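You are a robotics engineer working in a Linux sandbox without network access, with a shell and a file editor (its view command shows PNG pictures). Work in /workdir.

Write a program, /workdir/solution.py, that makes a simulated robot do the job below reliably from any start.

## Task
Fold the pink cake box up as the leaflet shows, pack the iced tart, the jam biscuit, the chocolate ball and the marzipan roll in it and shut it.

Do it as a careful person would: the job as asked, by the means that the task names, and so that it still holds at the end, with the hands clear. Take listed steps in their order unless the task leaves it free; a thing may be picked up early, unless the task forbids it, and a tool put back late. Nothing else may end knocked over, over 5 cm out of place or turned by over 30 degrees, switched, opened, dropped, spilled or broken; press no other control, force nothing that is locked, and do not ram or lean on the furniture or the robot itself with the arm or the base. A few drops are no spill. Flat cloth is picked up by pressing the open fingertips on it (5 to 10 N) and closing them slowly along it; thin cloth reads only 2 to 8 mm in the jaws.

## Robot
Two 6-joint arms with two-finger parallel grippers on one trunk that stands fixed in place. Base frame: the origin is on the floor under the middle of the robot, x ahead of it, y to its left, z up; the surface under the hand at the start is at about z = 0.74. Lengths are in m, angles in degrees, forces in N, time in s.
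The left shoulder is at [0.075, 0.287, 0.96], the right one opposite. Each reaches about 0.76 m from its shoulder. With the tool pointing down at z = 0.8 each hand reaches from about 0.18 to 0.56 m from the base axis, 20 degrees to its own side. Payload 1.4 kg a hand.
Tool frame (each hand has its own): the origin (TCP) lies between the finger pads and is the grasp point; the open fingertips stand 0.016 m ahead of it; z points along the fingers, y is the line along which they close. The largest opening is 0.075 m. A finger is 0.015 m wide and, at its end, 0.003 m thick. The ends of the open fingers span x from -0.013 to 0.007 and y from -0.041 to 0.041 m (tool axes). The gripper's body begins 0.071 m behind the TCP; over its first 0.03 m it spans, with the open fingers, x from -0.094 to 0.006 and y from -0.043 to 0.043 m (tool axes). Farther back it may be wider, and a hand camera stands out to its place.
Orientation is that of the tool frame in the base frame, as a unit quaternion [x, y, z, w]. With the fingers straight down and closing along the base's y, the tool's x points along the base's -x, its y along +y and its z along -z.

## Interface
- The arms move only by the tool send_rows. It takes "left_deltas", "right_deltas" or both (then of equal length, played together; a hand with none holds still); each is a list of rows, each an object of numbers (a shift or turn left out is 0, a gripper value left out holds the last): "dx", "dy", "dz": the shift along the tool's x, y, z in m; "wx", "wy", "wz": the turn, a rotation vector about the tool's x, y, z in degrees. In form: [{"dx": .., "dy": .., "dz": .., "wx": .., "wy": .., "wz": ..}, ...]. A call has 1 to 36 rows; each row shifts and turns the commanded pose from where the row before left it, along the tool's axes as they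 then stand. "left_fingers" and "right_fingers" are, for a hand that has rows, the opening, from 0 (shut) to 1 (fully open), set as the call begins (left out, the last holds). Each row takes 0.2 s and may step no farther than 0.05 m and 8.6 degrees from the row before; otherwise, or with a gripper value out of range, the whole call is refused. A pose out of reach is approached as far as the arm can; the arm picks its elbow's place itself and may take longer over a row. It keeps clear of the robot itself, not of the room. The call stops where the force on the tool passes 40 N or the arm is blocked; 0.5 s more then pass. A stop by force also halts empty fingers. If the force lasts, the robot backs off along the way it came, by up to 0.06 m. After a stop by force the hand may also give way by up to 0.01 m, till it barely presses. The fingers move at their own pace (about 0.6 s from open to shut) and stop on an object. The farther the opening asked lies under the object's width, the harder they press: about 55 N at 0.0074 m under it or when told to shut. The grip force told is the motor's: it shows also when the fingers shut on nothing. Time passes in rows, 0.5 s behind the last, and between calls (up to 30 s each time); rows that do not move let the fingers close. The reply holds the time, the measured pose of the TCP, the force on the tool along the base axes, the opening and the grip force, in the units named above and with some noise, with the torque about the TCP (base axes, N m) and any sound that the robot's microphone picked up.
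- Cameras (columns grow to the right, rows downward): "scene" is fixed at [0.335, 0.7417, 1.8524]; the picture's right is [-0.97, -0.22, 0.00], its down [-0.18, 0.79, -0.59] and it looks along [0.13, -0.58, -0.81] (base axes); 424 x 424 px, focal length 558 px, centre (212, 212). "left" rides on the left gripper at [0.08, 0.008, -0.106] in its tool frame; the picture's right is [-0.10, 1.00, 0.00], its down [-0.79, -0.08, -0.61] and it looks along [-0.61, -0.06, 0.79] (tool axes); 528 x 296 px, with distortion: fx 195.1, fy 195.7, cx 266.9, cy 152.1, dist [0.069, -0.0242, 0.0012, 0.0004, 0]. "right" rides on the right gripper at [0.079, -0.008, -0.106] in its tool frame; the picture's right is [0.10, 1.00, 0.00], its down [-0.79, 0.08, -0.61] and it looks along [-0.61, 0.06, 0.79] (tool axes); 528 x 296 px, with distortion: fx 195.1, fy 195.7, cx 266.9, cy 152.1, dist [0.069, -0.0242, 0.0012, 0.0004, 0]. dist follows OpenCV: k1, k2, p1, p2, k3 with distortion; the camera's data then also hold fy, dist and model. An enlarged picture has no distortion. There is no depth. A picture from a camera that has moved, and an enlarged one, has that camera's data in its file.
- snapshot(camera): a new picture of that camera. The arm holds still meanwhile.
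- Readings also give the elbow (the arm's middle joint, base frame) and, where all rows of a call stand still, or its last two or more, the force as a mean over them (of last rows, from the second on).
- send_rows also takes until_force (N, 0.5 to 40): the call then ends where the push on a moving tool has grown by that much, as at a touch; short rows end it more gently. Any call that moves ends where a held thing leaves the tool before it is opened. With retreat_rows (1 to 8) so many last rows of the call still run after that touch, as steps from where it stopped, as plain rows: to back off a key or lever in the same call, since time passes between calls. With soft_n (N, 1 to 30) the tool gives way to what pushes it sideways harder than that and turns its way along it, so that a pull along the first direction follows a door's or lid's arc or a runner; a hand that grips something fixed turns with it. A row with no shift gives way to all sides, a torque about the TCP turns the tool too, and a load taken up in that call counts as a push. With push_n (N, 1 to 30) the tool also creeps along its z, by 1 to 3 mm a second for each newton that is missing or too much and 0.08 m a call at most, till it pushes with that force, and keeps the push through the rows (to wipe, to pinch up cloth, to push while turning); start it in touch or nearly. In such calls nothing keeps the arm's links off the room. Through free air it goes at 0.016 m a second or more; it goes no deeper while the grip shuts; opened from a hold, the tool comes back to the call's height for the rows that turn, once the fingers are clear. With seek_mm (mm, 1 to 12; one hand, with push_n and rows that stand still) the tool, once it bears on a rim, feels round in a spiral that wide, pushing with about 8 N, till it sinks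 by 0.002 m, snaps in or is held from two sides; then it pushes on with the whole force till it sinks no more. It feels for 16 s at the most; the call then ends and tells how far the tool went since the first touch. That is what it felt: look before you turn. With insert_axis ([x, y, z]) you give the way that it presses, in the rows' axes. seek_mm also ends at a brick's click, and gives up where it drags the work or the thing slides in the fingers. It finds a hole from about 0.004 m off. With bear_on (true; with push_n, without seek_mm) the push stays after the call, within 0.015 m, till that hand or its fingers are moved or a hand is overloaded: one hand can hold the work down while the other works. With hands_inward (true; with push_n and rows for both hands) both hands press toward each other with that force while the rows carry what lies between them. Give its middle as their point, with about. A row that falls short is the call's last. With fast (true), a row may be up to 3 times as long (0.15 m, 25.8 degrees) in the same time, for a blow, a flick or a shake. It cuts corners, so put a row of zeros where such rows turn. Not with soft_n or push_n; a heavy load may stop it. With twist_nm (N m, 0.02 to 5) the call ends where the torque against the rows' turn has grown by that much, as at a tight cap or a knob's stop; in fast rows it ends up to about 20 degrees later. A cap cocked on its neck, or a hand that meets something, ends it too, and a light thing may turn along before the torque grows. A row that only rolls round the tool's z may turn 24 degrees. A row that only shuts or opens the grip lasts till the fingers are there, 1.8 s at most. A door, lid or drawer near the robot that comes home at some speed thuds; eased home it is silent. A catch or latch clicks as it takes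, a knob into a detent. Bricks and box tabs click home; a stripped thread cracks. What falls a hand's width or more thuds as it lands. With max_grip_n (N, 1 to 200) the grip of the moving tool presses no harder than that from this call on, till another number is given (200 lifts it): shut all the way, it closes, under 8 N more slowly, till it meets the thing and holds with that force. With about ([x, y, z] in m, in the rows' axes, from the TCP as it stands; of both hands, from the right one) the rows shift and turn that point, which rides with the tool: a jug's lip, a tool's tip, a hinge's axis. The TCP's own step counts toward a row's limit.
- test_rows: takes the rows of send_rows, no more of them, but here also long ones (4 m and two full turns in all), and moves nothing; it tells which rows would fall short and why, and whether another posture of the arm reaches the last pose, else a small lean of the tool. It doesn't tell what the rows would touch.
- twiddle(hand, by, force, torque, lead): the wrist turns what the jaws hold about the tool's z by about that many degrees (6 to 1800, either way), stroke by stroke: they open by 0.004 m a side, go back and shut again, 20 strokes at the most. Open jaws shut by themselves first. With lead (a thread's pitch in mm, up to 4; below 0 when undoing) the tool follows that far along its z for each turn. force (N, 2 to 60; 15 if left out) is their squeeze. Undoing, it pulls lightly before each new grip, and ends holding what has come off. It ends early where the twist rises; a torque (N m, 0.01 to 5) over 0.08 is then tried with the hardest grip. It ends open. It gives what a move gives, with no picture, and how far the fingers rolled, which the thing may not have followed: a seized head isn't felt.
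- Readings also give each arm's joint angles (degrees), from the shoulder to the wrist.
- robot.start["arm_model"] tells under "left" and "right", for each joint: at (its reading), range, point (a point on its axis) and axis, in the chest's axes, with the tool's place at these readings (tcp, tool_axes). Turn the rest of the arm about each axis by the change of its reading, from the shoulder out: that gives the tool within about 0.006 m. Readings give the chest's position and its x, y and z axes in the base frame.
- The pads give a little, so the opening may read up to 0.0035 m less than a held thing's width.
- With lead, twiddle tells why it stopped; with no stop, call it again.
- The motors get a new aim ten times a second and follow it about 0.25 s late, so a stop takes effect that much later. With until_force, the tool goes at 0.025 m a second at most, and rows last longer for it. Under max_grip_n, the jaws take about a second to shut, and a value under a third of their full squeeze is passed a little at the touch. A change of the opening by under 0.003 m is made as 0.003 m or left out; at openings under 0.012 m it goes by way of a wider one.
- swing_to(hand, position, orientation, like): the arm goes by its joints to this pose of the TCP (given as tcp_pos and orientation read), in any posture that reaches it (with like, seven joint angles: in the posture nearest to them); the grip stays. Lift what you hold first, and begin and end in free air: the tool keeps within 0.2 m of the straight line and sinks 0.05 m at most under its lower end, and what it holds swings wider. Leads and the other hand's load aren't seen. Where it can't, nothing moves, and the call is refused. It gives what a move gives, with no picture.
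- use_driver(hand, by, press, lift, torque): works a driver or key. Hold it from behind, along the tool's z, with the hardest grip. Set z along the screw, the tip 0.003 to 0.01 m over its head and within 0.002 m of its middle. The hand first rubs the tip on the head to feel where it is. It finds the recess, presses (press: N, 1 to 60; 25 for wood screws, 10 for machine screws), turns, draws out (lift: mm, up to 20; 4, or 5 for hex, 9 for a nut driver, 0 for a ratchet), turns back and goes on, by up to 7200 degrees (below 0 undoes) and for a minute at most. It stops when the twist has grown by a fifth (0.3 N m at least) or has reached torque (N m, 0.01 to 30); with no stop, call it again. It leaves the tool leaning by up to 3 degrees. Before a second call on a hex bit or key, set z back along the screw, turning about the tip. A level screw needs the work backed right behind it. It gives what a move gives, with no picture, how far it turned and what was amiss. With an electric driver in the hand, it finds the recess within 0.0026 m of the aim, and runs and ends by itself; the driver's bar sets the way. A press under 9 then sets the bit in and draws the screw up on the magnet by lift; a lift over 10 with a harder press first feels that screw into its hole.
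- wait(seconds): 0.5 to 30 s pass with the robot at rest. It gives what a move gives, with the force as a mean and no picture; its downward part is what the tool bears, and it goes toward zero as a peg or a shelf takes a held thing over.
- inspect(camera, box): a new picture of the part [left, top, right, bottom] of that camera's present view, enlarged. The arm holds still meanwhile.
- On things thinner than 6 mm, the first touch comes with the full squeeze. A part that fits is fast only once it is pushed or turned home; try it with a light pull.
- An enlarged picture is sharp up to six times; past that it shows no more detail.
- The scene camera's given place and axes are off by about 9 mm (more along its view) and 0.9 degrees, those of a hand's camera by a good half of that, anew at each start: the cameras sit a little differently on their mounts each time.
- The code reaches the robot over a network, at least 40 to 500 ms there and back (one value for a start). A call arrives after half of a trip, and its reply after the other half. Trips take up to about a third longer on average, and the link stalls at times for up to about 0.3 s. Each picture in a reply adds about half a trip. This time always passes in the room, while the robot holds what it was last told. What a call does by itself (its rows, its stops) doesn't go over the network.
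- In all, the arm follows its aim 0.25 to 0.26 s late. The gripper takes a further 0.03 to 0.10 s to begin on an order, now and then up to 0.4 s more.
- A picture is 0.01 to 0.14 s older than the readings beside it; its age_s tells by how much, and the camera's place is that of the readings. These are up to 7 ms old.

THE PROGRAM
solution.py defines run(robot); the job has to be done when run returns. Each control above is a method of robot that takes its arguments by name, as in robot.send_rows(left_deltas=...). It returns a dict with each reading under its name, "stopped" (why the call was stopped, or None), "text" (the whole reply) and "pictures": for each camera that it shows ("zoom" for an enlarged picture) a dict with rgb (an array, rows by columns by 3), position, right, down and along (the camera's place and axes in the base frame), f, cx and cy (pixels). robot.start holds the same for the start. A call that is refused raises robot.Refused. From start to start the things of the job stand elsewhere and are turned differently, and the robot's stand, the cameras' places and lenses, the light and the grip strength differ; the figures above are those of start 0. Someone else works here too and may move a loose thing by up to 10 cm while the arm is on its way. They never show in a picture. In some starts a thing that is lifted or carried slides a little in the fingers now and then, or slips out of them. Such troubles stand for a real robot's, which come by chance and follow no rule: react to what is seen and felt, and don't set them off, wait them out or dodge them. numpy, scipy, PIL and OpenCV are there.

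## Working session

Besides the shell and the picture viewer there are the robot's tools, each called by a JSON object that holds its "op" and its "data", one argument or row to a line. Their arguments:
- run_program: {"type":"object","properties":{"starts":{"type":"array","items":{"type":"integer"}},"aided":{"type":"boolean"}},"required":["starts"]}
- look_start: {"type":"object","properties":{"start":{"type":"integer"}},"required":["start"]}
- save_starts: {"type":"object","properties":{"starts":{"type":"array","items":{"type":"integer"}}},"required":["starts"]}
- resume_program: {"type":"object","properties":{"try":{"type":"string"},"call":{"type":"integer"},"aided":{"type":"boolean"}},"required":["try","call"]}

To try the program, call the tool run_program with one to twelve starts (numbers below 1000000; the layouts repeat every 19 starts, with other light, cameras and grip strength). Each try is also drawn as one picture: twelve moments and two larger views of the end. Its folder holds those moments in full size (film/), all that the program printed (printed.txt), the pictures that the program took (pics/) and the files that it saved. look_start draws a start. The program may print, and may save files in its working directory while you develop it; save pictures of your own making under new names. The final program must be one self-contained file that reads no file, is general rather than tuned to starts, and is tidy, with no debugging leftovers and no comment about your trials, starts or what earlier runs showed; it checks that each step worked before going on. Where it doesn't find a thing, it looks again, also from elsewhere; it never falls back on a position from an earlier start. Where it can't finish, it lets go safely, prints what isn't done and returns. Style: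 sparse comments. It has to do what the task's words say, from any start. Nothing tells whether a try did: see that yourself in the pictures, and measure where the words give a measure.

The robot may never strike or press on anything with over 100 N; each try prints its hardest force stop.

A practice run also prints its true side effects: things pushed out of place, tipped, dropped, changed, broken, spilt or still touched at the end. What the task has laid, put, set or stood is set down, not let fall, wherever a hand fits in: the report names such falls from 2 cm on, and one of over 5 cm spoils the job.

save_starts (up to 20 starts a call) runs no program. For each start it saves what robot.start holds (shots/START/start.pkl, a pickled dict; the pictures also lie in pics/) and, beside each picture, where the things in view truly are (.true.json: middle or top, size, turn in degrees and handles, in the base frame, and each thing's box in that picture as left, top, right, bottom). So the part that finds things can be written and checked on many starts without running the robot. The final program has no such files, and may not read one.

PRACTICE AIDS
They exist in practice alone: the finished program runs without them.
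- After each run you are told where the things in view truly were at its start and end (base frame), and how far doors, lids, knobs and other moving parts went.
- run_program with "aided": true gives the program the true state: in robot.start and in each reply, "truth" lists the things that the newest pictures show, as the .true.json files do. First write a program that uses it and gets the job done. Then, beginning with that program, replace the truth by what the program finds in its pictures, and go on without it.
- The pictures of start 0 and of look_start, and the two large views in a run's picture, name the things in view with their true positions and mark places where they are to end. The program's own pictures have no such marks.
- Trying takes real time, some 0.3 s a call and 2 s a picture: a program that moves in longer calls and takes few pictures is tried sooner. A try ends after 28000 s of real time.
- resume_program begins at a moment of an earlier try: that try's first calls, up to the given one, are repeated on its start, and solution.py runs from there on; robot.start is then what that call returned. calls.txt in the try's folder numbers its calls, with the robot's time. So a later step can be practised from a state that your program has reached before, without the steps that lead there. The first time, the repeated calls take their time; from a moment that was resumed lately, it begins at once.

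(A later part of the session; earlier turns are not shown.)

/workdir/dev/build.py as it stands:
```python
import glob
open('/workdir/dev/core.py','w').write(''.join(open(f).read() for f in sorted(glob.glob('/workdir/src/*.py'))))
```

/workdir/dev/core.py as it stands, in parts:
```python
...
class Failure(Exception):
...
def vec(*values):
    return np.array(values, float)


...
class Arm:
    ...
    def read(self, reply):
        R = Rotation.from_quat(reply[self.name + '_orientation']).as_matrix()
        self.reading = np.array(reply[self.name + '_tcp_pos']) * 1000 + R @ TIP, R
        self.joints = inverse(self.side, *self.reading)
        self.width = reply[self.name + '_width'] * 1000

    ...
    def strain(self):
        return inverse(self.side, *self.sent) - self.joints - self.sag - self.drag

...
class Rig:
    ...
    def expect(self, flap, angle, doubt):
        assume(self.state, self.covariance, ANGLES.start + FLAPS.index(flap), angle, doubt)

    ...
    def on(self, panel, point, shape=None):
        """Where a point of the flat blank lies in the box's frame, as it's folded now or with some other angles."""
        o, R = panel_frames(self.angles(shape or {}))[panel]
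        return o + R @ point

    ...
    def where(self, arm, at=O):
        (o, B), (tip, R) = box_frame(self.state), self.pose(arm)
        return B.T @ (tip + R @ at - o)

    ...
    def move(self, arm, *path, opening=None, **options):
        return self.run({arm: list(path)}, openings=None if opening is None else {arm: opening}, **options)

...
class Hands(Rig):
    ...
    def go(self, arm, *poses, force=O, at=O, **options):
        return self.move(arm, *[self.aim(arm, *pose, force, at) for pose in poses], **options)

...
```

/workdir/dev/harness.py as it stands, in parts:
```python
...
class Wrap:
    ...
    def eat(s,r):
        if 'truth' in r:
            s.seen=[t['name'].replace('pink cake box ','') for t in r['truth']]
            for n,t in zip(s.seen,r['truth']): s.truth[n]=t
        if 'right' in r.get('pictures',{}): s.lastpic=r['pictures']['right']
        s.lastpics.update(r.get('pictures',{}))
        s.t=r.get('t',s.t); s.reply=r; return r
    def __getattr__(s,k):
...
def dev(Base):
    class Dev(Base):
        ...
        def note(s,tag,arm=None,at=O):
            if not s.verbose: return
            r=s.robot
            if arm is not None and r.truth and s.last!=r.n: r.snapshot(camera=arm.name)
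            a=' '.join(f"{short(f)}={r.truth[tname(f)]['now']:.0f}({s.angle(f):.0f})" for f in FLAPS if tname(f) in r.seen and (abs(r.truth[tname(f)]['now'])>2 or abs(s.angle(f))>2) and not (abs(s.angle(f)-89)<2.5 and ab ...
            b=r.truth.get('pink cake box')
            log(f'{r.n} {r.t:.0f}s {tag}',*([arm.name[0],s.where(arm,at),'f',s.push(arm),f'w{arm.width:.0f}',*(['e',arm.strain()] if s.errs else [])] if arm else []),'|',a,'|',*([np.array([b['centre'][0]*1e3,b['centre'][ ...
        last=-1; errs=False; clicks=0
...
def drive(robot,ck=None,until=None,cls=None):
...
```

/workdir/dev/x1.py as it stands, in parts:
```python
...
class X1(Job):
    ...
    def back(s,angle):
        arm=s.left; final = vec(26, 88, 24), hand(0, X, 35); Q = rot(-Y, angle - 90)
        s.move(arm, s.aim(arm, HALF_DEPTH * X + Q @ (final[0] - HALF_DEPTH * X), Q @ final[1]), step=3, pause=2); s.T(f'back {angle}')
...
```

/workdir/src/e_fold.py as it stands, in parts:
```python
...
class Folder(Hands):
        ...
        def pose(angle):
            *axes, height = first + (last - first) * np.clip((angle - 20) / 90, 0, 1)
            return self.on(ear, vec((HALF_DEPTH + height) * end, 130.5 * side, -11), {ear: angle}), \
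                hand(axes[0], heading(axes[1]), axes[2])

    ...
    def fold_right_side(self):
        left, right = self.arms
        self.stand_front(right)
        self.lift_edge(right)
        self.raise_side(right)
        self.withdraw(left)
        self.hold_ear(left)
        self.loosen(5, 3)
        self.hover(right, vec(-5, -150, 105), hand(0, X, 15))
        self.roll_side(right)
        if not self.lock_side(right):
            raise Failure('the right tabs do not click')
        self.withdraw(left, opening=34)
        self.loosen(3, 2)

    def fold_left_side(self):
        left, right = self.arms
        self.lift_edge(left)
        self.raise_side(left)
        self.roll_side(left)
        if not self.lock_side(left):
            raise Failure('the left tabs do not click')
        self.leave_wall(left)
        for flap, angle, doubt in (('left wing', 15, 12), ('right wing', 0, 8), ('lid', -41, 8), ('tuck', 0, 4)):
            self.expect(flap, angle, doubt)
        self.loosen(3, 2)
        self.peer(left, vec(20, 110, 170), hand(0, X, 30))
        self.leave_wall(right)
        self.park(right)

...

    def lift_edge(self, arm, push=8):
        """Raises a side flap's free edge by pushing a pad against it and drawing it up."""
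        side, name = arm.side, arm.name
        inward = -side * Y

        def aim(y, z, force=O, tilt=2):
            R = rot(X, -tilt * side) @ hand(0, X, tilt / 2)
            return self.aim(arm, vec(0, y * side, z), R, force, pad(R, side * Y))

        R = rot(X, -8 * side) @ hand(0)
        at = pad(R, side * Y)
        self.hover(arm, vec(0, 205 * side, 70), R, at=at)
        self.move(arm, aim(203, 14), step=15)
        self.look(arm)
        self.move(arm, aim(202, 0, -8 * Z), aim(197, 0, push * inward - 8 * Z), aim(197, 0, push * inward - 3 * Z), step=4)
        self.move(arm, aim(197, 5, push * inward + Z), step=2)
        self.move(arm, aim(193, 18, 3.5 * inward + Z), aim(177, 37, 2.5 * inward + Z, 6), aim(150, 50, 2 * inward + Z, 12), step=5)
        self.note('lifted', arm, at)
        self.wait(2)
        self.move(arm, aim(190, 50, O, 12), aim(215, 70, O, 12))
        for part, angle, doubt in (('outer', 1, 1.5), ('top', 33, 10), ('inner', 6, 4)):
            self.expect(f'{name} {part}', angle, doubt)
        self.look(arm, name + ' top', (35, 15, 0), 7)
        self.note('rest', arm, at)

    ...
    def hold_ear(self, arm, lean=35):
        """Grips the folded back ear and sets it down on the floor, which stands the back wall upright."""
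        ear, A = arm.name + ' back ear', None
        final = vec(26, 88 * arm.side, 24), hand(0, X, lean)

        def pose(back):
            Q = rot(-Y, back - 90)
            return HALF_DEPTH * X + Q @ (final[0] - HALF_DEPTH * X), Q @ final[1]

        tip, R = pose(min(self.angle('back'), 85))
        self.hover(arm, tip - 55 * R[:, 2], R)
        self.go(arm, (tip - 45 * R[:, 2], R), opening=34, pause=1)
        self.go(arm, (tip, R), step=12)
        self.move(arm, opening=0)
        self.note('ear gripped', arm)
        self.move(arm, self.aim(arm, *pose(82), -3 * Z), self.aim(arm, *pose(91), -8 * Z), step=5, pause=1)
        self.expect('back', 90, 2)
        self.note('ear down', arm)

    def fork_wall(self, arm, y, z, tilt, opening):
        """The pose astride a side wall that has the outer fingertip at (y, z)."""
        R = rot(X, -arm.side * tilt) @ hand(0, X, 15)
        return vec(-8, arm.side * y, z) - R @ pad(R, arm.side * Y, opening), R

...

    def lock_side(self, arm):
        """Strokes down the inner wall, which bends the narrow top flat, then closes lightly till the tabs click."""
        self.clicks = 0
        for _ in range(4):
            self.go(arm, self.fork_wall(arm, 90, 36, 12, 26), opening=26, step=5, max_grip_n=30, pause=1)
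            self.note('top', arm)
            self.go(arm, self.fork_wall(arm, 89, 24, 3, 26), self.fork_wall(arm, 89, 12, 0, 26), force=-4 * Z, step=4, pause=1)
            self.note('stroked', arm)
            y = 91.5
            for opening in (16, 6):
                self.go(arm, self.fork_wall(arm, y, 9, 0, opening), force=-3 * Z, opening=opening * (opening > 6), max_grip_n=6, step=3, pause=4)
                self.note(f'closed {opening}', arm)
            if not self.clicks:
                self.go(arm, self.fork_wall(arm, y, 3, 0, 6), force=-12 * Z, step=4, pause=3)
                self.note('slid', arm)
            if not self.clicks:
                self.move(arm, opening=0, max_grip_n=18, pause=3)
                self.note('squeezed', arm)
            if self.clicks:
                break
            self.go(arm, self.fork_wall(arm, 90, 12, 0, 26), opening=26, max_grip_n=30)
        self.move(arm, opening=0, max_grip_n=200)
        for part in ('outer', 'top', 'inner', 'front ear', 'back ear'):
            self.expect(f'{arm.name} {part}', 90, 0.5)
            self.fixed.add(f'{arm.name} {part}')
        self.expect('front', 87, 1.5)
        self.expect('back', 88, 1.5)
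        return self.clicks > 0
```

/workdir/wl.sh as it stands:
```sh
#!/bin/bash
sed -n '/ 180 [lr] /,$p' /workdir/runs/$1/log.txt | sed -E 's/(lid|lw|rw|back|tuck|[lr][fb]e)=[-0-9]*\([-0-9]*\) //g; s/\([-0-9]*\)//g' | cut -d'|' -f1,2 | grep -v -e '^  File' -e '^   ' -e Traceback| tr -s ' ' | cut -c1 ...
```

View /workdir/m.png

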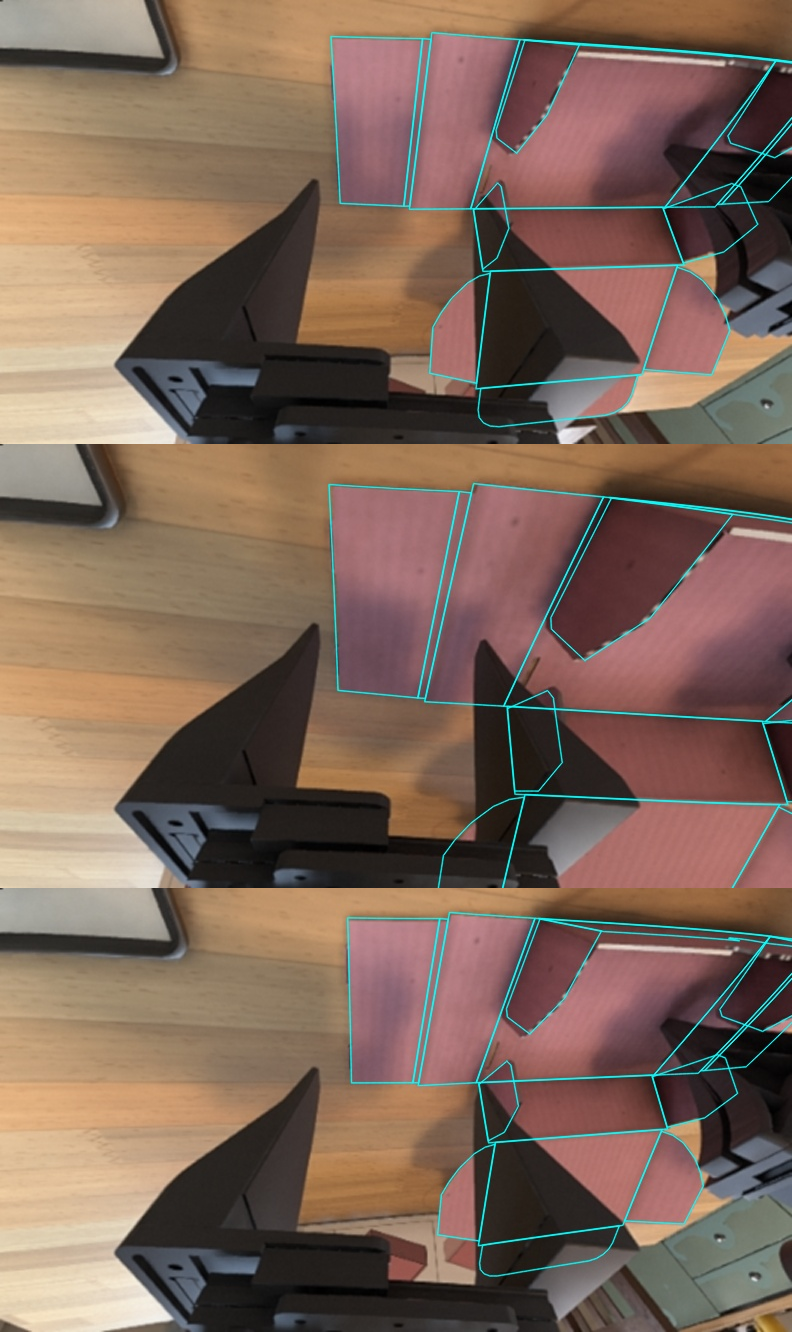

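```bash
cd /workdir; cat >> dev/x1.py <<'E'
class X2(X1):
    def hold_ear(s,arm):
        Job.hold_ear(s,arm); s.back(87)
    def note(s,*a): pass
E
cat > solution.py <<'E'
import sys; sys.path.insert(0,'/workdir/dev')
from x1 import *
@guard
def run(robot):
    drive(robot,'/workdir/runs/073_start1/ck_fold_ears.pkl',until='fold_left_side',cls=X2)
E
```

```text
(no output)
```

{"op": "resume_program", "data": {
  "try": "073_start1",
  "call": 217,
  "aided": true
}}

```text
start 1: the program ran to its end; ended at 567 s after 147 calls; force stops 0; side effects: none; picture: runs/077_start1/film.png
truly, at the start (base frame, m): pink cake box middle [0.386, 0.184, 0.741], turned -56.0 degrees; iced tart middle [0.561, -0.219, 0.756], turned 177.0 degrees; pink cake box inside top [0.389, 0.186, 0.742], turned -56.0 degrees; jam biscuit middle [0.465, -0.213, 0.756], turned 177.0 degrees; chocolate ball middle [0.568, -0.099, 0.759], turned 177.0 degrees; marzipan roll middle [0.472, -0.093, 0.756], turned -177.0 degrees; pink cake box front wall middle [0.316, 0.138, 0.741], turned to 0.0 degrees (shut 90.0, open 0.0); pink cake box back wall middle [0.456, 0.231, 0.741], turned to -0.0 degrees (shut 90.0, open 0.0); pink cake box left outer wall middle [0.321, 0.282, 0.741], turned to -0.0 degrees (shut 90.0, open 0.0); pink cake box left front ear middle [0.254, 0.233, 0.741], turned to -0.0 degrees (shut 90.0, open 0.0); pink cake box right outer wall middle [0.451, 0.087, 0.741], turned to -0.0 degrees (shut 90.0, open 0.0); pink cake box right front ear middle [0.38, 0.043, 0.741], turned to -0.0 degrees (shut 90.0, open 0.0); pink cake box left wall top middle [0.306, 0.305, 0.741], turned to 0.0 degrees (shut 90.0, open 0.0); pink cake box right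 wall top middle [0.466, 0.063, 0.741], turned to 0.0 degrees (shut 90.0, open 0.0); pink cake box left back ear middle [0.392, 0.325, 0.741], turned to 0.0 degrees (shut 90.0, open 0.0); pink cake box right back ear middle [0.518, 0.135, 0.741], turned to 0.0 degrees (shut 90.0, open 0.0)
truly, at the end (base frame, m): pink cake box middle [0.384, 0.214, 0.741], turned -87.0 degrees; iced tart middle [0.561, -0.219, 0.756], turned 177.0 degrees; pink cake box inside top [0.388, 0.214, 0.742], turned -87.0 degrees; jam biscuit middle [0.465, -0.213, 0.756], turned 177.0 degrees; marzipan roll middle [0.472, -0.093, 0.756], turned -177.0 degrees; pink cake box left lid wing middle [0.478, 0.32, 0.838], turned to 4.6 degrees (shut 90.0, open 0.0); pink cake box left wall top middle [0.38, 0.302, 0.793], turned to 88.0 degrees (shut 90.0, open 0.0); pink cake box left outer wall middle [0.38, 0.305, 0.767], turned to 89.5 degrees (shut 90.0, open 0.0); pink cake box lid middle [0.482, 0.218, 0.835], turned to -41.3 degrees (shut 90.0, open 0.0); pink cake box tuck flap middle [0.536, 0.221, 0.895], turned to 0.3 degrees (shut 90.0, open 0.0); pink cake box back wall middle [0.443, 0.216, 0.767], turned to 88.9 degrees (shut 90.0, open 0.0); pink cake box front wall middle [0.325, 0.211, 0.767], turned to 89.0 degrees (shut 90.0, open 0.0); pink cake box right wall top middle [0.388, 0.125, 0.793], turned to 87.9 degrees (shut 90.0, open 0.0); pink cake box right lid wing middle [0.488, 0.117, 0.837], turned to 0.3 degrees (shut 90.0, open 0.0); pink cake box right inner wall middle [0.388, 0.127, 0.768], turned to 92.6 degrees (shut 90.0, open 0.0); pink cake box right outer wall middle [0.388, 0.123, 0.767], turned to 89.5 degrees (shut 90.0, open 0.0)
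truly, parts that move: pink cake box front wall turns from 90 (shut) to 0 (open) degrees: 0 at the start, 0 to 91.7 on the way, 89 at the end; pink cake box back wall turns from 90 (shut) to 0 (open) degrees: -0 at the start, -0 to 91.7 on the way, 88.9 at the end; pink cake box left outer wall turns from 90 (shut) to 0 (open) degrees: -0 at the start, -0 to 90.5 on the way, 89.5 at the end; pink cake box left front ear turns from 90 (shut) to 0 (open) degrees: -0 at the start, -0 to 90.8 on the way, 89.5 at the end; pink cake box right outer wall turns from 90 (shut) to 0 (open) degrees: -0 at the start, -0 to 90.5 on the way, 89.5 at the end; pink cake box right front ear turns from 90 (shut) to 0 (open) degrees: -0 at the start, -0 to 90 on the way, 89.5 at the end; pink cake box left wall top turns from 90 (shut) to 0 (open) degrees: 0 at the start, 0 to 103.4 on the way, 88 at the end; pink cake box right wall top turns from 90 (shut) to 0 (open) degrees: 0 at the start, 0 to 103.1 on the way, 87.9 at the end
```

```bash
cd /workdir; grep 'back 87' runs/$(ls runs | tail -1)/log.txt; ./wl.sh $(ls runs | tail -1) 130
```

```text
253 back 87 front=86.5 back=87.4 ro=46.2 rt=28.5 ri=5.3 rfe=85.5? rbe=89.4? z 99 w55.9 [-0.   0.  -0.1]
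261 427s 180 r [ -4.5 -71.2 47.7] f [ 0.4 0.6 -1.4] w48 | ro=90 rt=71 ri=14 
263 427s narrow r [ -4.2 -70. 47.1] f [ 0.1 0.3 -1.2] w38 | ro=90 rt=77 ri=14 
265 429s top r [ -4.3 -73.7 44.8] f [ 0.3 0.5 -1.8] w26 | ro=90 rt=92 ri=14 
267 433s stroked r [-10.8 -78. 1.6] f [ 0.5 0.1 -2.3] w25 | front=86 ro=90 rt=103 ri=56 
 # 268 ['stopped in row 7 (right hand): the held thing left the tool; the commanded pose is now the measured one'] 'stopped in row
269 434s closed 16 r [ -9.3 -84. 2.4] f [ 0.2 0.1 -0.2] w16 | ro=89 rt=82 ri=89 
271 437s closed 6 r [-10.4 -88.2 1.7] f [ 0. -0.6 -1.1] w6 | ro=90 rt=79 ri=101 
273 441s slid r [-12.2 -88.4 -1.4] f [ 0.8 0. -11.6] w6 | ro=90 rt=81 ri=100 
275 442s squeezed r [-12.1 -88.5 -1.4] f [ 0.7 -0.1 -11.4] w6 | ro=90 rt=81 ri=100 
278 446s top r [ -8.1 -78.8 34.3] f [0.3 0.3 0.4] w26 | ro=90 rt=83 ri=96 
280 449s stroked r [-14.7 -85. 1.4] f [ 0.9 1. -2.9] w26 | ro=90 rt=83 ri=96 
282 451s closed 16 r [-10.8 -83.7 1.1] f [ 0.8 0.5 -2.4] w17 | front=86 ro=90 rt=83 ri=96 
284 454s closed 6 r [-11.7 -88. 1.7] f [ 0.6 -0.3 -1.6] w6 | ro=90 rt=85 ri=96 
286 458s slid r [-13.2 -88.3 -1.4] f [ 0.7 -0.2 -11.2] w6 | ro=90 rt=87 ri=94 
288 459s squeezed r [-13.2 -88.3 -1.4] f [ 0.6 -0.3 -11. ] w6 | ro=90 rt=87 ri=94 
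291 462s top r [ -9. -78.5 33.3] f [0.2 0.1 0.8] w26 | ro=90 rt=86 ri=93 
293 466s stroked r [-15.7 -86.6 1.3] f [ 0.5 0.3 -1.7] w26 | ro=90 rt=86 ri=93 
295 468s closed 16 r [-12.1 -84.8 1.2] f [ 0.1 -0.5 -0.9] w17 | front=86 ro=90 rt=87 ri=93 
297 470s closed 6 r [-12.7 -87.4 0.9] f [ 0.4 -0.7 -1. ] w6 | ro=90 rt=88 ri=93 
 # 298 ['heard: click, click']
299 474s slid r [-14.2 -87.8 -1.3] f [ 0.7 -0.5 -11. ] w6 | ro=90 rt=88 ri=93 
== ck fold_right_side call 301 t 476.9
309 493s lifted l [ 1.1 147.1 50.4] f [-0.1 -1.2 0.5] w75 | lo=13 lt=51 li=16 ri=93 
312 497s rest l [ -0.2 218.7 66.3] f [-0. 0. -0.] w75 | lt=24 li=4 ri=93 
314 499s before l [ 1. 189.8 5. ] f [-0.3 0.2 0.2] w56 | lt=24 li=4 ri=93 
316 503s under l [ 0.7 148.2 38.9] f [ 0.2 -0.9 -0.3] w56 | lo=19 lt=37 li=8 ri=93 
318 506s up l [-1.7 76.5 72.3] f [-0.1 -0.4 -0.1] w56 | lo=84 lt=37 li=9 ri=93 
 look#321 l ok=True shift 0 n201 sp0.005 bare0.02 su5 0.1s lfe=90
321 515s rest l [ 1.7 205.4 82. ] f [ 0. -0. -0.] w56 | lo=47 lt=26 li=5 ri=93 
323 516s behind l [-10.5 179.1 58.5] f [-0.1 0.7 1. ] w48 | lo=47 lt=26 li=5 ri=93 
325 520s 115 l [-8.8 95.6 72.2] f [ 0.1 -0.2 -0. ] w48 | lo=80 lt=32 li=7 ri=93 
327 522s 180 l [-9.4 69.8 46.8] f [-0.2 0. -0.4] w48 | lo=90 lt=69 li=14 ri=93 
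329 524s narrow l [-9.3 71.7 44.2] f [ 0.2 -0.1 -1. ] w38 | lo=90 lt=78 li=15 ri=93 
331 525s top l [-9.1 77.1 41.1] f [-0.2 -0.1 -1. ] w26 | lo=90 lt=95 li=14 ri=93 
333 529s stroked l [-13.6 78.1 9.7] f [-0.5 -0.5 -1.3] w26 | lo=90 lt=103 li=51 ri=93 
335 531s closed 16 l [-14. 82.4 8.2] f [ 0.3 -0.2 -2.5] w20 | lo=90 lt=102 li=59 ri=93 
337 532s closed 6 l [-13.9 84.2 7.6] f [ 0.1 0.8 -2. ] w17 | lo=89 lt=93 li=73 ri=93 
339 535s slid l [-14.2 85. 5.2] f [ 0.6 -0.4 -13.9] w17 | lo=89 lt=92 li=74 ri=93 
341 537s squeezed l [-15. 88.7 1.9] f [ -0.1 -0.9 -10.6] w6 | lo=90 lt=74 li=106 ri=93 
344 540s top l [-9.4 78.5 38.6] f [ 0.3 -0.4 -0.4] w26 | lo=90 lt=73 li=105 ri=93 
346 544s stroked l [-20.6 78.2 5.8] f [-0.3 -0.3 1. ] w26 | lo=90 lt=73 li=105 ri=93 
348 546s closed 16 l [-19.8 84.8 4.4] f [ 0.3 -0.4 0.1] w15 | lo=90 lt=80 li=91 ri=93 
350 548s closed 6 l [-19.8 88.6 3.6] f [-0.2 0.1 1.4] w6 | lo=90 lt=80 li=100 ri=93 
 # 351 ['heard: click, click']
352 550s slid l [-20.5 89. -0.6] f [ 0.3 -0.7 -10. ] w6 | lo=90 lt=88 li=92 ri=93 
 look#359 l ok=True shift 3 n121 sp0.000 bare0.00 su2 0.0s lw=4
== ck fold_left_side call 364 t 566.8
```

```bash
cd /workdir; python3 - <<'E'
p='src/e_fold.py'; s=open(p).read()
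old=s[s.index("    def lock_side(self, arm):"):s.index("        self.move(arm, opening=0, max_grip_n=200)\n        for part in")]
new='''    def lock_side(self, arm):
        """Strokes the inner wall down, squeezes its tabs over their slots and drags them home with a light grip."""
        self.clicks = 0
        self.go(arm, self.fork_wall(arm, 90, 36, 12, 26), opening=26, step=5, max_grip_n=30, pause=1)
        self.go(arm, self.fork_wall(arm, 89, 28, 3, 26), self.fork_wall(arm, 89, 20, 0, 26), force=-2 * Z, step=4, pause=1)
        self.note('stroked', arm)
        y = 91.5
        for height in (20, 26, 26, 14, 26, 26):
            self.go(arm, self.fork_wall(arm, y, height, 0, 15), opening=15, step=6, pause=1, max_grip_n=200)
            self.go(arm, self.fork_wall(arm, y, height, 0, 6), force=-2 * Z, opening=0, max_grip_n=18, pause=3)
            self.note('squeezed', arm)
            if arm.width > 8:
                self.move(arm, opening=0, max_grip_n=200, pause=1)
                self.note('hard', arm)
            y, z = np.abs(self.where(arm)[1:]) + (3, 0)
            self.move(arm, opening=0, max_grip_n=7, pause=2)
            self.move(arm, self.aim(arm, *self.fork_wall(arm, y, z, 0, 6), -7 * Z),
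                      self.aim(arm, *self.fork_wall(arm, y, 5, 0, 6), -13 * Z), step=5, pause=3)
            self.note('slid', arm)
            if self.clicks:
                break
            self.go(arm, self.fork_wall(arm, y, 4, 0, 6), opening=15, max_grip_n=200)
'''
s=s.replace(old,new)
old=s[s.index("        self.move(arm, self.aim(arm, *pose(82), -3 * Z)"):s.index("        self.note('ear down', arm)")]
new='''        self.move(arm, self.aim(arm, *pose(82), -3 * Z), self.aim(arm, *pose(91), -6 * Z), step=5, pause=1)
        self.go(arm, (self.where(arm) + pose(87)[0] - pose(92)[0], pose(87)[1]), step=3, pause=2)
        self.expect('back', 87, 2)
'''
s=s.replace(old,new)
s=s.replace('''        """Grips the folded back ear and sets it down on the floor, which stands the back wall upright."""
        ear, A = arm.name + ' back ear', None
''','''        """Holds the back wall by its ear, just short of upright: any farther and it gets under the side wall's top."""
''')
s=s.replace('''    def lift_edge(self, arm, push=8):
        """Raises a side flap's free edge by pushing a pad against it and drawing it up."""
        side, name = arm.side, arm.name
        inward = -side * Y

        def aim(y, z, force=O, tilt=2):
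''','''    def lift_side(self, arm):
        for slant in (3, 6, 1, 4, 8):
            self.lift_edge(arm, slant)
            if self.on(arm.name + ' inner', vec(0, 197 * arm.side, 0))[2] > 15:
                return
        raise Failure(f'the {arm.name} side does not come off the table')

    def lift_edge(self, arm, slant, push=8):
        """Raises a side flap's free edge by pushing a pad against it and drawing it up."""
        side, name = arm.side, arm.name
        inward = -side * Y

        def aim(y, z, force=O, tilt=slant):
''')
s=s.replace("self.lift_edge(right)","self.lift_side(right)").replace("self.lift_edge(left)","self.lift_side(left)")
open(p,'w').write(s)
p='dev/harness.py'; s=open(p).read()
s=s.replace("""*(['e',arm.strain()] if s.errs else [])] if arm else []),""","""*(['e',arm.strain()] if s.errs else [])] if arm else []),*[f'F{k[0]}{v:.0f}' for k,v in r.F.items() if v>26],""")
s=s.replace("        s.t=r.get('t',s.t);","        if 'left_ft_force' in r: s.F={k:np.linalg.norm(r[k+'_ft_force']) for k in('left','right')}\n        s.t=r.get('t',s.t);")
open(p,'w').write(s)
E
python3 dev/build.py; cat > solution.py <<'E'
import sys; sys.path.insert(0,'/workdir/dev')
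from harness import *
@guard
def run(robot):
    drive(robot)
E
grep -n "stopped" runs/073_start2/calls.txt | head; sed -n '70,90p' runs/073_start2/calls.txt | cut -c1-150; sed -n '1,/ck fold_front/p' runs/073_start2/log.txt | sed -n '8,24p' | cut -c1-150
```

```text
70 108.0 s snapshot
71 109.6 s send_rows
72 109.8 s snapshot
73 111.4 s send_rows
74 112.9 s send_rows
75 114.3 s send_rows
76 115.9 s send_rows
77 116.0 s snapshot
78 117.4 s send_rows
79 118.7 s send_rows
80 119.9 s send_rows
81 120.1 s snapshot
82 122.0 s send_rows
83 122.1 s snapshot
84 123.8 s send_rows
85 123.9 s snapshot
86 125.8 s send_rows
87 127.2 s send_rows
88 128.6 s send_rows
89 130.1 s send_rows
90 130.2 s snapshot
47 75s touch 0.8 |  | [352 270 -26]  [359 269 -27]
51 84s tilted l [-43.1 -29.4   0.6] f [ -2.6  -0.5 -16.7] w56 | front=15(1) | [352 270 -26]  [359 268 -27]
55 88s rest l [-40.5 -27.5 114.5] f [-0. -0.  0.] w75 | front=15(15) | [353 270 -26]  [357 269 -27]
60 93s touch 0.1 | front=15(16) | [353 270 -26]  [359 267 -27]
64 102s tilted l [-39.4 -28.3  -0.5] f [ -2.7  -0.4 -16.8] w54 | front=48(16) | [358 268 -26]  [359 267 -27]
68 106s rest l [-46.9 -30.  115.4] f [ 0. -0. -0.] w75 | front=24(27) | [358 268 -26]  [362 266 -27]
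73 111s touch 0.4 | front=24(26) | [358 268 -26]  [364 265 -27]
  # 75 ['stopped in row 1 (left hand): the force on the tool passed its limit at 40 N (the readings are from after the stop); the commanded pose is no
77 116s tilted l [-39.4 -28.8   2.1] f [ -3.   -1.2 -18.6] w64 | front=25(26) | [359 267 -25]  [364 265 -27]
81 120s rest l [-41.9 -28.7 115.5] f [-0.  0.  0.] w75 | front=25(27) | [359 266 -25]  [364 265 -27]
86 126s touch -0.1 | front=25(26) | [359 266 -25]  [365 264 -26]
  # 88 ['stopped in row 1 (left hand): the force on the tool passed its limit at 40 N (the readings are from after the stop); the commanded pose is no
90 130s tilted l [-39.2 -28.6   1.8] f [ -2.9  -0.8 -18. ] w64 | front=25(26) | [360 265 -25]  [365 264 -26]
94 134s rest l [-41.6 -28.5 115.8] f [-0.  0.  0.] w75 | front=25(27) | [360 265 -25]  [365 262 -26]
99 140s touch -0.0 | front=25(26) | [360 265 -25]  [366 262 -26]
103 145s tilted l [-40.5 -27.6   0.5] f [ -2.7  -0.3 -18.2] w45 | front=81(26) | [360 266 -25]  [366 262 -26]
107 149s rest l [-48.1 -31.2 118.8] f [ 0. -0.  0.] w75 | front=39(39) | [361 265 -25]  [366 262 -26]
```

{"op": "run_program", "data": {
  "starts": [6,2,9,1,13],
  "aided": true
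}}

```text
start 6: the program ran to its end; ended at 728 s after 438 calls; force stops 2, the hardest at 40 N; side effects: none; picture: runs/078_start6/film.png
truly, at the start (base frame, m): pink cake box middle [0.306, 0.212, 0.741], turned -71.0 degrees; iced tart middle [0.419, -0.12, 0.756], turned -98.0 degrees; pink cake box inside top [0.309, 0.214, 0.742], turned -71.0 degrees; jam biscuit middle [0.405, -0.215, 0.756], turned -98.0 degrees; chocolate ball middle [0.3, -0.103, 0.759], turned -98.0 degrees; marzipan roll middle [0.286, -0.198, 0.756], turned -92.0 degrees; cake sheet middle [0.352, -0.159, 0.744], turned -98.0 degrees; pink cake box right outer wall middle [0.344, 0.102, 0.741], turned to -0.0 degrees (shut 90.0, open 0.0); pink cake box right wall top middle [0.353, 0.075, 0.741], turned to 0.0 degrees (shut 90.0, open 0.0); pink cake box right front ear middle [0.265, 0.077, 0.741], turned to -0.0 degrees (shut 90.0, open 0.0); pink cake box right inner wall middle [0.362, 0.049, 0.741], turned to 0.0 degrees (shut 90.0, open 0.0); pink cake box front wall middle [0.226, 0.185, 0.741], turned to 0.0 degrees (shut 90.0, open 0.0); pink cake box right back ear middle [0.421, 0.132, 0.741], turned to 0.0 degrees (shut 90.0, open 0.0); pink cake box back wall middle [0.386, 0.24, 0.741], turned to -0.0 degrees (shut 90.0, open 0.0); pink cake box right lid wing middle [0.5, 0.172, 0.741], turned to 0.0 degrees (shut 90.0, open 0.0); pink cake box left outer wall middle [0.267, 0.323, 0.741], turned to -0.0 degrees (shut 90.0, open 0.0)
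truly, at the end (base frame, m): pink cake box middle [0.349, 0.14, 0.741], turned -51.0 degrees; iced tart middle [0.419, -0.12, 0.756], turned -98.0 degrees; pink cake box inside top [0.352, 0.142, 0.742], turned -51.0 degrees; jam biscuit middle [0.405, -0.215, 0.756], turned -98.0 degrees; chocolate ball middle [0.3, -0.103, 0.759], turned -98.0 degrees; marzipan roll middle [0.286, -0.198, 0.756], turned -92.0 degrees; cake sheet middle [0.352, -0.159, 0.744], turned -98.0 degrees; pink cake box right front ear middle [0.378, 0.05, 0.766], turned to 89.5 degrees (shut 90.0, open 0.0); pink cake box right wall top middle [0.404, 0.071, 0.793], turned to 87.0 degrees (shut 90.0, open 0.0); pink cake box right outer wall middle [0.405, 0.069, 0.767], turned to 89.5 degrees (shut 90.0, open 0.0); pink cake box right inner wall middle [0.402, 0.073, 0.768], turned to 92.2 degrees (shut 90.0, open 0.0); pink cake box left lid wing middle [0.356, 0.269, 0.848], turned to 43.4 degrees (shut 90.0, open 0.0); pink cake box right lid wing middle [0.488, 0.121, 0.84], turned to 0.1 degrees (shut 90.0, open 0.0); pink cake box front wall middle [0.302, 0.103, 0.767], turned to 89.1 degrees (shut 90.0, open 0.0); pink cake box tuck flap middle [0.462, 0.231, 0.9], turned to 0.2 degrees (shut 90.0, open 0.0); pink cake box left wall top middle [0.293, 0.209, 0.793], turned to 88.8 degrees (shut 90.0, open 0.0)
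truly, parts that move: pink cake box right outer wall turns from 90 (shut) to 0 (open) degrees: -0 at the start, -0 to 90.5 on the way, 89.5 at the end; pink cake box right wall top turns from 90 (shut) to 0 (open) degrees: 0 at the start, -0.1 to 89.9 on the way, 87 at the end; pink cake box right front ear turns from 90 (shut) to 0 (open) degrees: -0 at the start, -9.3 to 137.4 on the way, 89.5 at the end; pink cake box right inner wall turns from 90 (shut) to 0 (open) degrees: 0 at the start, 0 to 106.2 on the way, 92.2 at the end; pink cake box front wall turns from 90 (shut) to 0 (open) degrees: 0 at the start, 0 to 145.3 on the way, 89.1 at the end; pink cake box right back ear turns from 90 (shut) to 0 (open) degrees: 0 at the start, -4 to 144.4 on the way, 89.5 at the end; pink cake box back wall turns from 90 (shut) to 0 (open) degrees: -0 at the start, -0.1 to 131.8 on the way, 89.1 at the end; pink cake box right lid wing turns from 90 (shut) to 0 (open) degrees: 0 at the start, 0 to 0.2 on the way, 0.1 at the end
FAILED in pack

start 2: the program ran to its end; ended at 677 s after 399 calls; force stops 2, the hardest at 40 N; side effects: none; picture: runs/078_start2/film.png
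truly, at the start (base frame, m): pink cake box middle [0.37, 0.208, 0.741], turned -114.0 degrees; iced tart middle [0.441, -0.298, 0.756], turned 111.0 degrees; pink cake box inside top [0.374, 0.207, 0.742], turned -114.0 degrees; jam biscuit middle [0.407, -0.208, 0.756], turned 111.0 degrees; chocolate ball middle [0.553, -0.255, 0.759], turned 111.0 degrees; marzipan roll middle [0.519, -0.166, 0.756], turned 117.0 degrees; pink cake box right outer wall middle [0.323, 0.101, 0.741], turned to -0.0 degrees (shut 90.0, open 0.0); pink cake box right wall top middle [0.312, 0.075, 0.741], turned to 0.0 degrees (shut 90.0, open 0.0); pink cake box right front ear middle [0.249, 0.137, 0.741], turned to -0.0 degrees (shut 90.0, open 0.0); pink cake box right inner wall middle [0.301, 0.05, 0.741], turned to 0.0 degrees (shut 90.0, open 0.0); pink cake box right back ear middle [0.401, 0.071, 0.741], turned to 0.0 degrees (shut 90.0, open 0.0); pink cake box front wall middle [0.293, 0.242, 0.741], turned to 0.0 degrees (shut 90.0, open 0.0); pink cake box back wall middle [0.448, 0.175, 0.741], turned to -0.0 degrees (shut 90.0, open 0.0); pink cake box right lid wing middle [0.485, 0.047, 0.741], turned to 0.0 degrees (shut 90.0, open 0.0); pink cake box lid middle [0.524, 0.141, 0.741], turned to 0.0 degrees (shut 90.0, open 0.0); pink cake box left outer wall middle [0.417, 0.316, 0.741], turned to -0.0 degrees (shut 90.0, open 0.0)
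truly, at the end (base frame, m): pink cake box middle [0.336, 0.144, 0.741], turned -50.0 degrees; iced tart middle [0.441, -0.298, 0.756], turned 111.0 degrees; pink cake box inside top [0.339, 0.147, 0.742], turned -50.0 degrees; jam biscuit middle [0.407, -0.208, 0.756], turned 111.0 degrees; chocolate ball middle [0.553, -0.255, 0.759], turned 111.0 degrees; marzipan roll middle [0.519, -0.166, 0.756], turned 117.0 degrees; pink cake box right wall top middle [0.392, 0.076, 0.793], turned to 88.3 degrees (shut 90.0, open 0.0); pink cake box right lid wing middle [0.477, 0.129, 0.838], turned to 0.5 degrees (shut 90.0, open 0.0); pink cake box right outer wall middle [0.394, 0.074, 0.767], turned to 89.5 degrees (shut 90.0, open 0.0); pink cake box right inner wall middle [0.391, 0.078, 0.768], turned to 92.0 degrees (shut 90.0, open 0.0); pink cake box left lid wing middle [0.346, 0.284, 0.84], turned to 10.2 degrees (shut 90.0, open 0.0); pink cake box lid middle [0.411, 0.206, 0.836], turned to -41.1 degrees (shut 90.0, open 0.0); pink cake box front wall middle [0.29, 0.107, 0.767], turned to 89.0 degrees (shut 90.0, open 0.0); pink cake box tuck flap middle [0.453, 0.241, 0.895], turned to 0.3 degrees (shut 90.0, open 0.0); pink cake box back wall middle [0.381, 0.182, 0.767], turned to 89.1 degrees (shut 90.0, open 0.0); pink cake box left wall top middle [0.279, 0.213, 0.793], turned to 89.3 degrees (shut 90.0, open 0.0)
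truly, parts that move: pink cake box right outer wall turns from 90 (shut) to 0 (open) degrees: -0 at the start, -0.1 to 90.5 on the way, 89.5 at the end; pink cake box right wall top turns from 90 (shut) to 0 (open) degrees: 0 at the start, 0 to 103.2 on the way, 88.3 at the end; pink cake box right front ear turns from 90 (shut) to 0 (open) degrees: -0 at the start, -7.6 to 145.6 on the way, 89.5 at the end; pink cake box right inner wall turns from 90 (shut) to 0 (open) degrees: 0 at the start, 0 to 108.3 on the way, 92 at the end; pink cake box right back ear turns from 90 (shut) to 0 (open) degrees: 0 at the start, -7.2 to 147 on the way, 89.5 at the end; pink cake box front wall turns from 90 (shut) to 0 (open) degrees: 0 at the start, 0 to 144.4 on the way, 89 at the end; pink cake box back wall turns from 90 (shut) to 0 (open) degrees: -0 at the start, -0.2 to 141.1 on the way, 89.1 at the end; pink cake box right lid wing turns from 90 (shut) to 0 (open) degrees: 0 at the start, 0 to 0.7 on the way, 0.5 at the end
FAILED in pack

start 9: the program ran to its end; ended at 1146 s after 596 calls; force stops 1, the hardest at 40 N; side effects: none; picture: runs/078_start9/film.png
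truly, at the start (base frame, m): pink cake box middle [0.344, 0.248, 0.741], turned -80.0 degrees; iced tart middle [0.216, -0.127, 0.756], turned 2.0 degrees; pink cake box inside top [0.348, 0.248, 0.742], turned -80.0 degrees; jam biscuit middle [0.312, -0.123, 0.756], turned 2.0 degrees; chocolate ball middle [0.221, -0.247, 0.759], turned 2.0 degrees; marzipan roll middle [0.317, -0.243, 0.756], turned 8.0 degrees; cake sheet middle [0.266, -0.185, 0.744], turned 2.0 degrees; pink cake box right front ear middle [0.281, 0.121, 0.741], turned to -0.0 degrees (shut 90.0, open 0.0); pink cake box right outer wall middle [0.363, 0.132, 0.741], turned to -0.0 degrees (shut 90.0, open 0.0); pink cake box right wall top middle [0.368, 0.104, 0.741], turned to 0.0 degrees (shut 90.0, open 0.0); pink cake box right inner wall middle [0.373, 0.077, 0.741], turned to 0.0 degrees (shut 90.0, open 0.0); pink cake box front wall middle [0.261, 0.234, 0.741], turned to 0.0 degrees (shut 90.0, open 0.0); pink cake box right back ear middle [0.445, 0.149, 0.741], turned to 0.0 degrees (shut 90.0, open 0.0); pink cake box back wall middle [0.427, 0.262, 0.741], turned to -0.0 degrees (shut 90.0, open 0.0); pink cake box left front ear middle [0.243, 0.346, 0.741], turned to -0.0 degrees (shut 90.0, open 0.0); pink cake box left outer wall middle [0.324, 0.363, 0.741], turned to -0.0 degrees (shut 90.0, open 0.0)
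truly, at the end (base frame, m): pink cake box middle [0.427, 0.121, 0.741], turned -66.0 degrees; pink cake box inside top [0.431, 0.123, 0.742], turned -66.0 degrees; jam biscuit middle [0.397, 0.135, 0.754], turned -32.0 degrees; pink cake box tuck flap middle [0.378, 0.1, 0.811], turned to 101.8 degrees (shut 90.0, open 0.0); pink cake box lid middle [0.43, 0.123, 0.813], turned to 67.8 degrees (shut 90.0, open 0.0); pink cake box front wall middle [0.373, 0.098, 0.767], turned to 89.2 degrees (shut 90.0, open 0.0); pink cake box right wall top middle [0.462, 0.04, 0.793], turned to 89.2 degrees (shut 90.0, open 0.0); pink cake box left lid wing middle [0.388, 0.215, 0.816], turned to -6.2 degrees (shut 90.0, open 0.0); pink cake box left wall top middle [0.392, 0.203, 0.793], turned to 94.5 degrees (shut 90.0, open 0.0); pink cake box left inner wall middle [0.393, 0.2, 0.767], turned to 84.7 degrees (shut 90.0, open 0.0); pink cake box left outer wall middle [0.391, 0.205, 0.767], turned to 89.5 degrees (shut 90.0, open 0.0); pink cake box back wall middle [0.48, 0.144, 0.767], turned to 91.3 degrees (shut 90.0, open 0.0); cake sheet middle [0.266, -0.185, 0.744], turned 2.0 degrees; cake box leaflet middle [0.767, 0.077, 0.873], turned -93.0 degrees
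truly, parts that move: pink cake box right front ear turns from 90 (shut) to 0 (open) degrees: -0 at the start, -6.8 to 140.9 on the way, 89.5 at the end; pink cake box right outer wall turns from 90 (shut) to 0 (open) degrees: -0 at the start, -0.2 to 90.4 on the way, 89.5 at the end; pink cake box right wall top turns from 90 (shut) to 0 (open) degrees: 0 at the start, -0.4 to 102.4 on the way, 89.2 at the end; pink cake box right inner wall turns from 90 (shut) to 0 (open) degrees: 0 at the start, -0.3 to 107.3 on the way, 90 at the end; pink cake box front wall turns from 90 (shut) to 0 (open) degrees: 0 at the start, 0 to 144 on the way, 89.2 at the end; pink cake box right back ear turns from 90 (shut) to 0 (open) degrees: 0 at the start, 0 to 147.3 on the way, 89.5 at the end; pink cake box back wall turns from 90 (shut) to 0 (open) degrees: -0 at the start, -0.2 to 136.5 on the way, 91.3 at the end; pink cake box left front ear turns from 90 (shut) to 0 (open) degrees: -0 at the start, -6.8 to 142.5 on the way, 89.5 at the end
FAILED in close_lid

start 1: the program ran to its end; ended at 487 s after 305 calls; force stops 1, the hardest at 40 N; side effects: cakebox left back ear is still touched; cakebox right side is still touched; cakebox right roll is still touched; cakebox right inner is still touched; picture: runs/078_start1/film.png
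truly, at the start (base frame, m): pink cake box middle [0.386, 0.184, 0.741], turned -56.0 degrees; iced tart middle [0.561, -0.219, 0.756], turned 177.0 degrees; pink cake box inside top [0.389, 0.186, 0.742], turned -56.0 degrees; jam biscuit middle [0.465, -0.213, 0.756], turned 177.0 degrees; chocolate ball middle [0.568, -0.099, 0.759], turned 177.0 degrees; marzipan roll middle [0.472, -0.093, 0.756], turned -177.0 degrees; pink cake box front wall middle [0.316, 0.138, 0.741], turned to 0.0 degrees (shut 90.0, open 0.0); pink cake box back wall middle [0.456, 0.231, 0.741], turned to -0.0 degrees (shut 90.0, open 0.0); pink cake box left outer wall middle [0.321, 0.282, 0.741], turned to -0.0 degrees (shut 90.0, open 0.0); pink cake box left front ear middle [0.254, 0.233, 0.741], turned to -0.0 degrees (shut 90.0, open 0.0); pink cake box right outer wall middle [0.451, 0.087, 0.741], turned to -0.0 degrees (shut 90.0, open 0.0); pink cake box right front ear middle [0.38, 0.043, 0.741], turned to -0.0 degrees (shut 90.0, open 0.0); pink cake box left wall top middle [0.306, 0.305, 0.741], turned to 0.0 degrees (shut 90.0, open 0.0); pink cake box right wall top middle [0.466, 0.063, 0.741], turned to 0.0 degrees (shut 90.0, open 0.0); pink cake box left back ear middle [0.392, 0.325, 0.741], turned to 0.0 degrees (shut 90.0, open 0.0); pink cake box right back ear middle [0.518, 0.135, 0.741], turned to 0.0 degrees (shut 90.0, open 0.0)
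truly, at the end (base frame, m): pink cake box middle [0.379, 0.212, 0.742], turned -87.0 degrees; iced tart middle [0.561, -0.219, 0.756], turned 177.0 degrees; pink cake box inside top [0.383, 0.212, 0.743], turned -87.0 degrees; chocolate ball middle [0.568, -0.099, 0.759], turned 177.0 degrees; marzipan roll middle [0.472, -0.093, 0.756], turned -177.0 degrees; pink cake box right inner wall middle [0.385, 0.071, 0.784], turned to 2.4 degrees (shut 90.0, open 0.0); pink cake box right wall top middle [0.385, 0.071, 0.756], turned to 74.0 degrees (shut 90.0, open 0.0); pink cake box left back ear middle [0.409, 0.302, 0.767], turned to 89.2 degrees (shut 90.0, open 0.0); pink cake box right outer wall middle [0.384, 0.096, 0.748], turned to 13.5 degrees (shut 90.0, open 0.0); pink cake box left outer wall middle [0.374, 0.329, 0.742], turned to 0.7 degrees (shut 90.0, open 0.0); pink cake box left front ear middle [0.338, 0.3, 0.769], turned to 87.1 degrees (shut 90.0, open 0.0); pink cake box right front ear middle [0.346, 0.118, 0.769], turned to 81.5 degrees (shut 90.0, open 0.0); pink cake box right back ear middle [0.417, 0.125, 0.768], turned to 89.0 degrees (shut 90.0, open 0.0); pink cake box left wall top middle [0.373, 0.357, 0.742], turned to 0.0 degrees (shut 90.0, open 0.0); pink cake box left lid wing middle [0.455, 0.314, 0.851], turned to 33.6 degrees (shut 90.0, open 0.0); pink cake box left inner wall middle [0.372, 0.385, 0.742], turned to -0.0 degrees (shut 90.0, open 0.0)
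truly, parts that move: pink cake box front wall turns from 90 (shut) to 0 (open) degrees: 0 at the start, 0 to 145.1 on the way, 83.6 at the end; pink cake box back wall turns from 90 (shut) to 0 (open) degrees: -0 at the start, -0.2 to 124.7 on the way, 87.7 at the end; pink cake box left outer wall turns from 90 (shut) to 0 (open) degrees: -0 at the start, -0 to 0.9 on the way, 0.7 at the end; pink cake box left front ear turns from 90 (shut) to 0 (open) degrees: -0 at the start, -8.9 to 149 on the way, 87.1 at the end; pink cake box right outer wall turns from 90 (shut) to 0 (open) degrees: -0 at the start, -2.9 to 64 on the way, 13.5 at the end; pink cake box right front ear turns from 90 (shut) to 0 (open) degrees: -0 at the start, -8.9 to 139.6 on the way, 81.5 at the end; pink cake box left wall top turns from 90 (shut) to 0 (open) degrees: 0 at the start, 0 to 0.1 on the way, 0 at the end; pink cake box right wall top turns from 90 (shut) to 0 (open) degrees: 0 at the start, 0 to 87.7 on the way, 74 at the end
FAILED in fold_right_side

start 13: the program ran to its end; ended at 893 s after 469 calls; force stops 0; side effects: none; picture: runs/078_start13/film.png
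truly, at the start (base frame, m): pink cake box middle [0.364, 0.221, 0.741], turned -141.0 degrees; iced tart middle [0.468, -0.179, 0.756], turned -45.0 degrees; pink cake box inside top [0.366, 0.217, 0.742], turned -141.0 degrees; jam biscuit middle [0.536, -0.247, 0.756], turned -45.0 degrees; chocolate ball middle [0.384, -0.265, 0.759], turned -45.0 degrees; marzipan roll middle [0.452, -0.332, 0.756], turned -39.0 degrees; pink cake box right back ear middle [0.328, 0.084, 0.741], turned to 0.0 degrees (shut 90.0, open 0.0); pink cake box right outer wall middle [0.273, 0.146, 0.741], turned to -0.0 degrees (shut 90.0, open 0.0); pink cake box right wall top middle [0.251, 0.128, 0.741], turned to 0.0 degrees (shut 90.0, open 0.0); pink cake box right inner wall middle [0.23, 0.111, 0.741], turned to 0.0 degrees (shut 90.0, open 0.0); pink cake box back wall middle [0.417, 0.155, 0.741], turned to -0.0 degrees (shut 90.0, open 0.0); pink cake box right lid wing middle [0.393, 0.024, 0.741], turned to 0.0 degrees (shut 90.0, open 0.0); pink cake box right front ear middle [0.223, 0.212, 0.741], turned to -0.0 degrees (shut 90.0, open 0.0); pink cake box lid middle [0.47, 0.091, 0.741], turned to 0.0 degrees (shut 90.0, open 0.0); pink cake box front wall middle [0.31, 0.286, 0.741], turned to 0.0 degrees (shut 90.0, open 0.0); pink cake box left back ear middle [0.505, 0.229, 0.741], turned to 0.0 degrees (shut 90.0, open 0.0)
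truly, at the end (base frame, m): pink cake box middle [0.345, 0.134, 0.741], turned -52.0 degrees; iced tart middle [0.469, -0.179, 0.756], turned -43.0 degrees; pink cake box inside top [0.348, 0.136, 0.742], turned -52.0 degrees; jam biscuit middle [0.536, -0.247, 0.756], turned -45.0 degrees; chocolate ball middle [0.384, -0.265, 0.759], turned -45.0 degrees; marzipan roll middle [0.452, -0.332, 0.756], turned -39.0 degrees; cake sheet middle [0.46, -0.256, 0.744], turned -45.0 degrees; pink cake box left lid wing middle [0.36, 0.273, 0.84], turned to 9.1 degrees (shut 90.0, open 0.0); pink cake box right front ear middle [0.373, 0.043, 0.766], turned to 89.5 degrees (shut 90.0, open 0.0); pink cake box right wall top middle [0.399, 0.063, 0.793], turned to 89.7 degrees (shut 90.0, open 0.0); pink cake box right outer wall middle [0.401, 0.062, 0.767], turned to 89.5 degrees (shut 90.0, open 0.0); pink cake box right inner wall middle [0.398, 0.065, 0.767], turned to 90.6 degrees (shut 90.0, open 0.0); pink cake box tuck flap middle [0.465, 0.226, 0.896], turned to 0.3 degrees (shut 90.0, open 0.0); pink cake box right lid wing middle [0.486, 0.113, 0.838], turned to 0.7 degrees (shut 90.0, open 0.0); pink cake box left wall top middle [0.291, 0.204, 0.793], turned to 90.4 degrees (shut 90.0, open 0.0); pink cake box left back ear middle [0.317, 0.224, 0.766], turned to 89.5 degrees (shut 90.0, open 0.0)
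truly, parts that move: pink cake box right back ear turns from 90 (shut) to 0 (open) degrees: 0 at the start, -1.3 to 154.1 on the way, 89.5 at the end; pink cake box right outer wall turns from 90 (shut) to 0 (open) degrees: -0 at the start, -0.1 to 90.4 on the way, 89.5 at the end; pink cake box right wall top turns from 90 (shut) to 0 (open) degrees: 0 at the start, -0.4 to 100.6 on the way, 89.7 at the end; pink cake box right inner wall turns from 90 (shut) to 0 (open) degrees: 0 at the start, -0.4 to 105.9 on the way, 90.6 at the end; pink cake box back wall turns from 90 (shut) to 0 (open) degrees: -0 at the start, -0.1 to 137.8 on the way, 89.1 at the end; pink cake box right lid wing turns from 90 (shut) to 0 (open) degrees: 0 at the start, 0 to 1.2 on the way, 0.7 at the end; pink cake box right front ear turns from 90 (shut) to 0 (open) degrees: -0 at the start, -8.5 to 147.5 on the way, 89.5 at the end; pink cake box lid turns from 90 (shut) to 0 (open) degrees: 0 at the start, -71.4 to 0.1 on the way, -40.8 at the end
FAILED in pack
```

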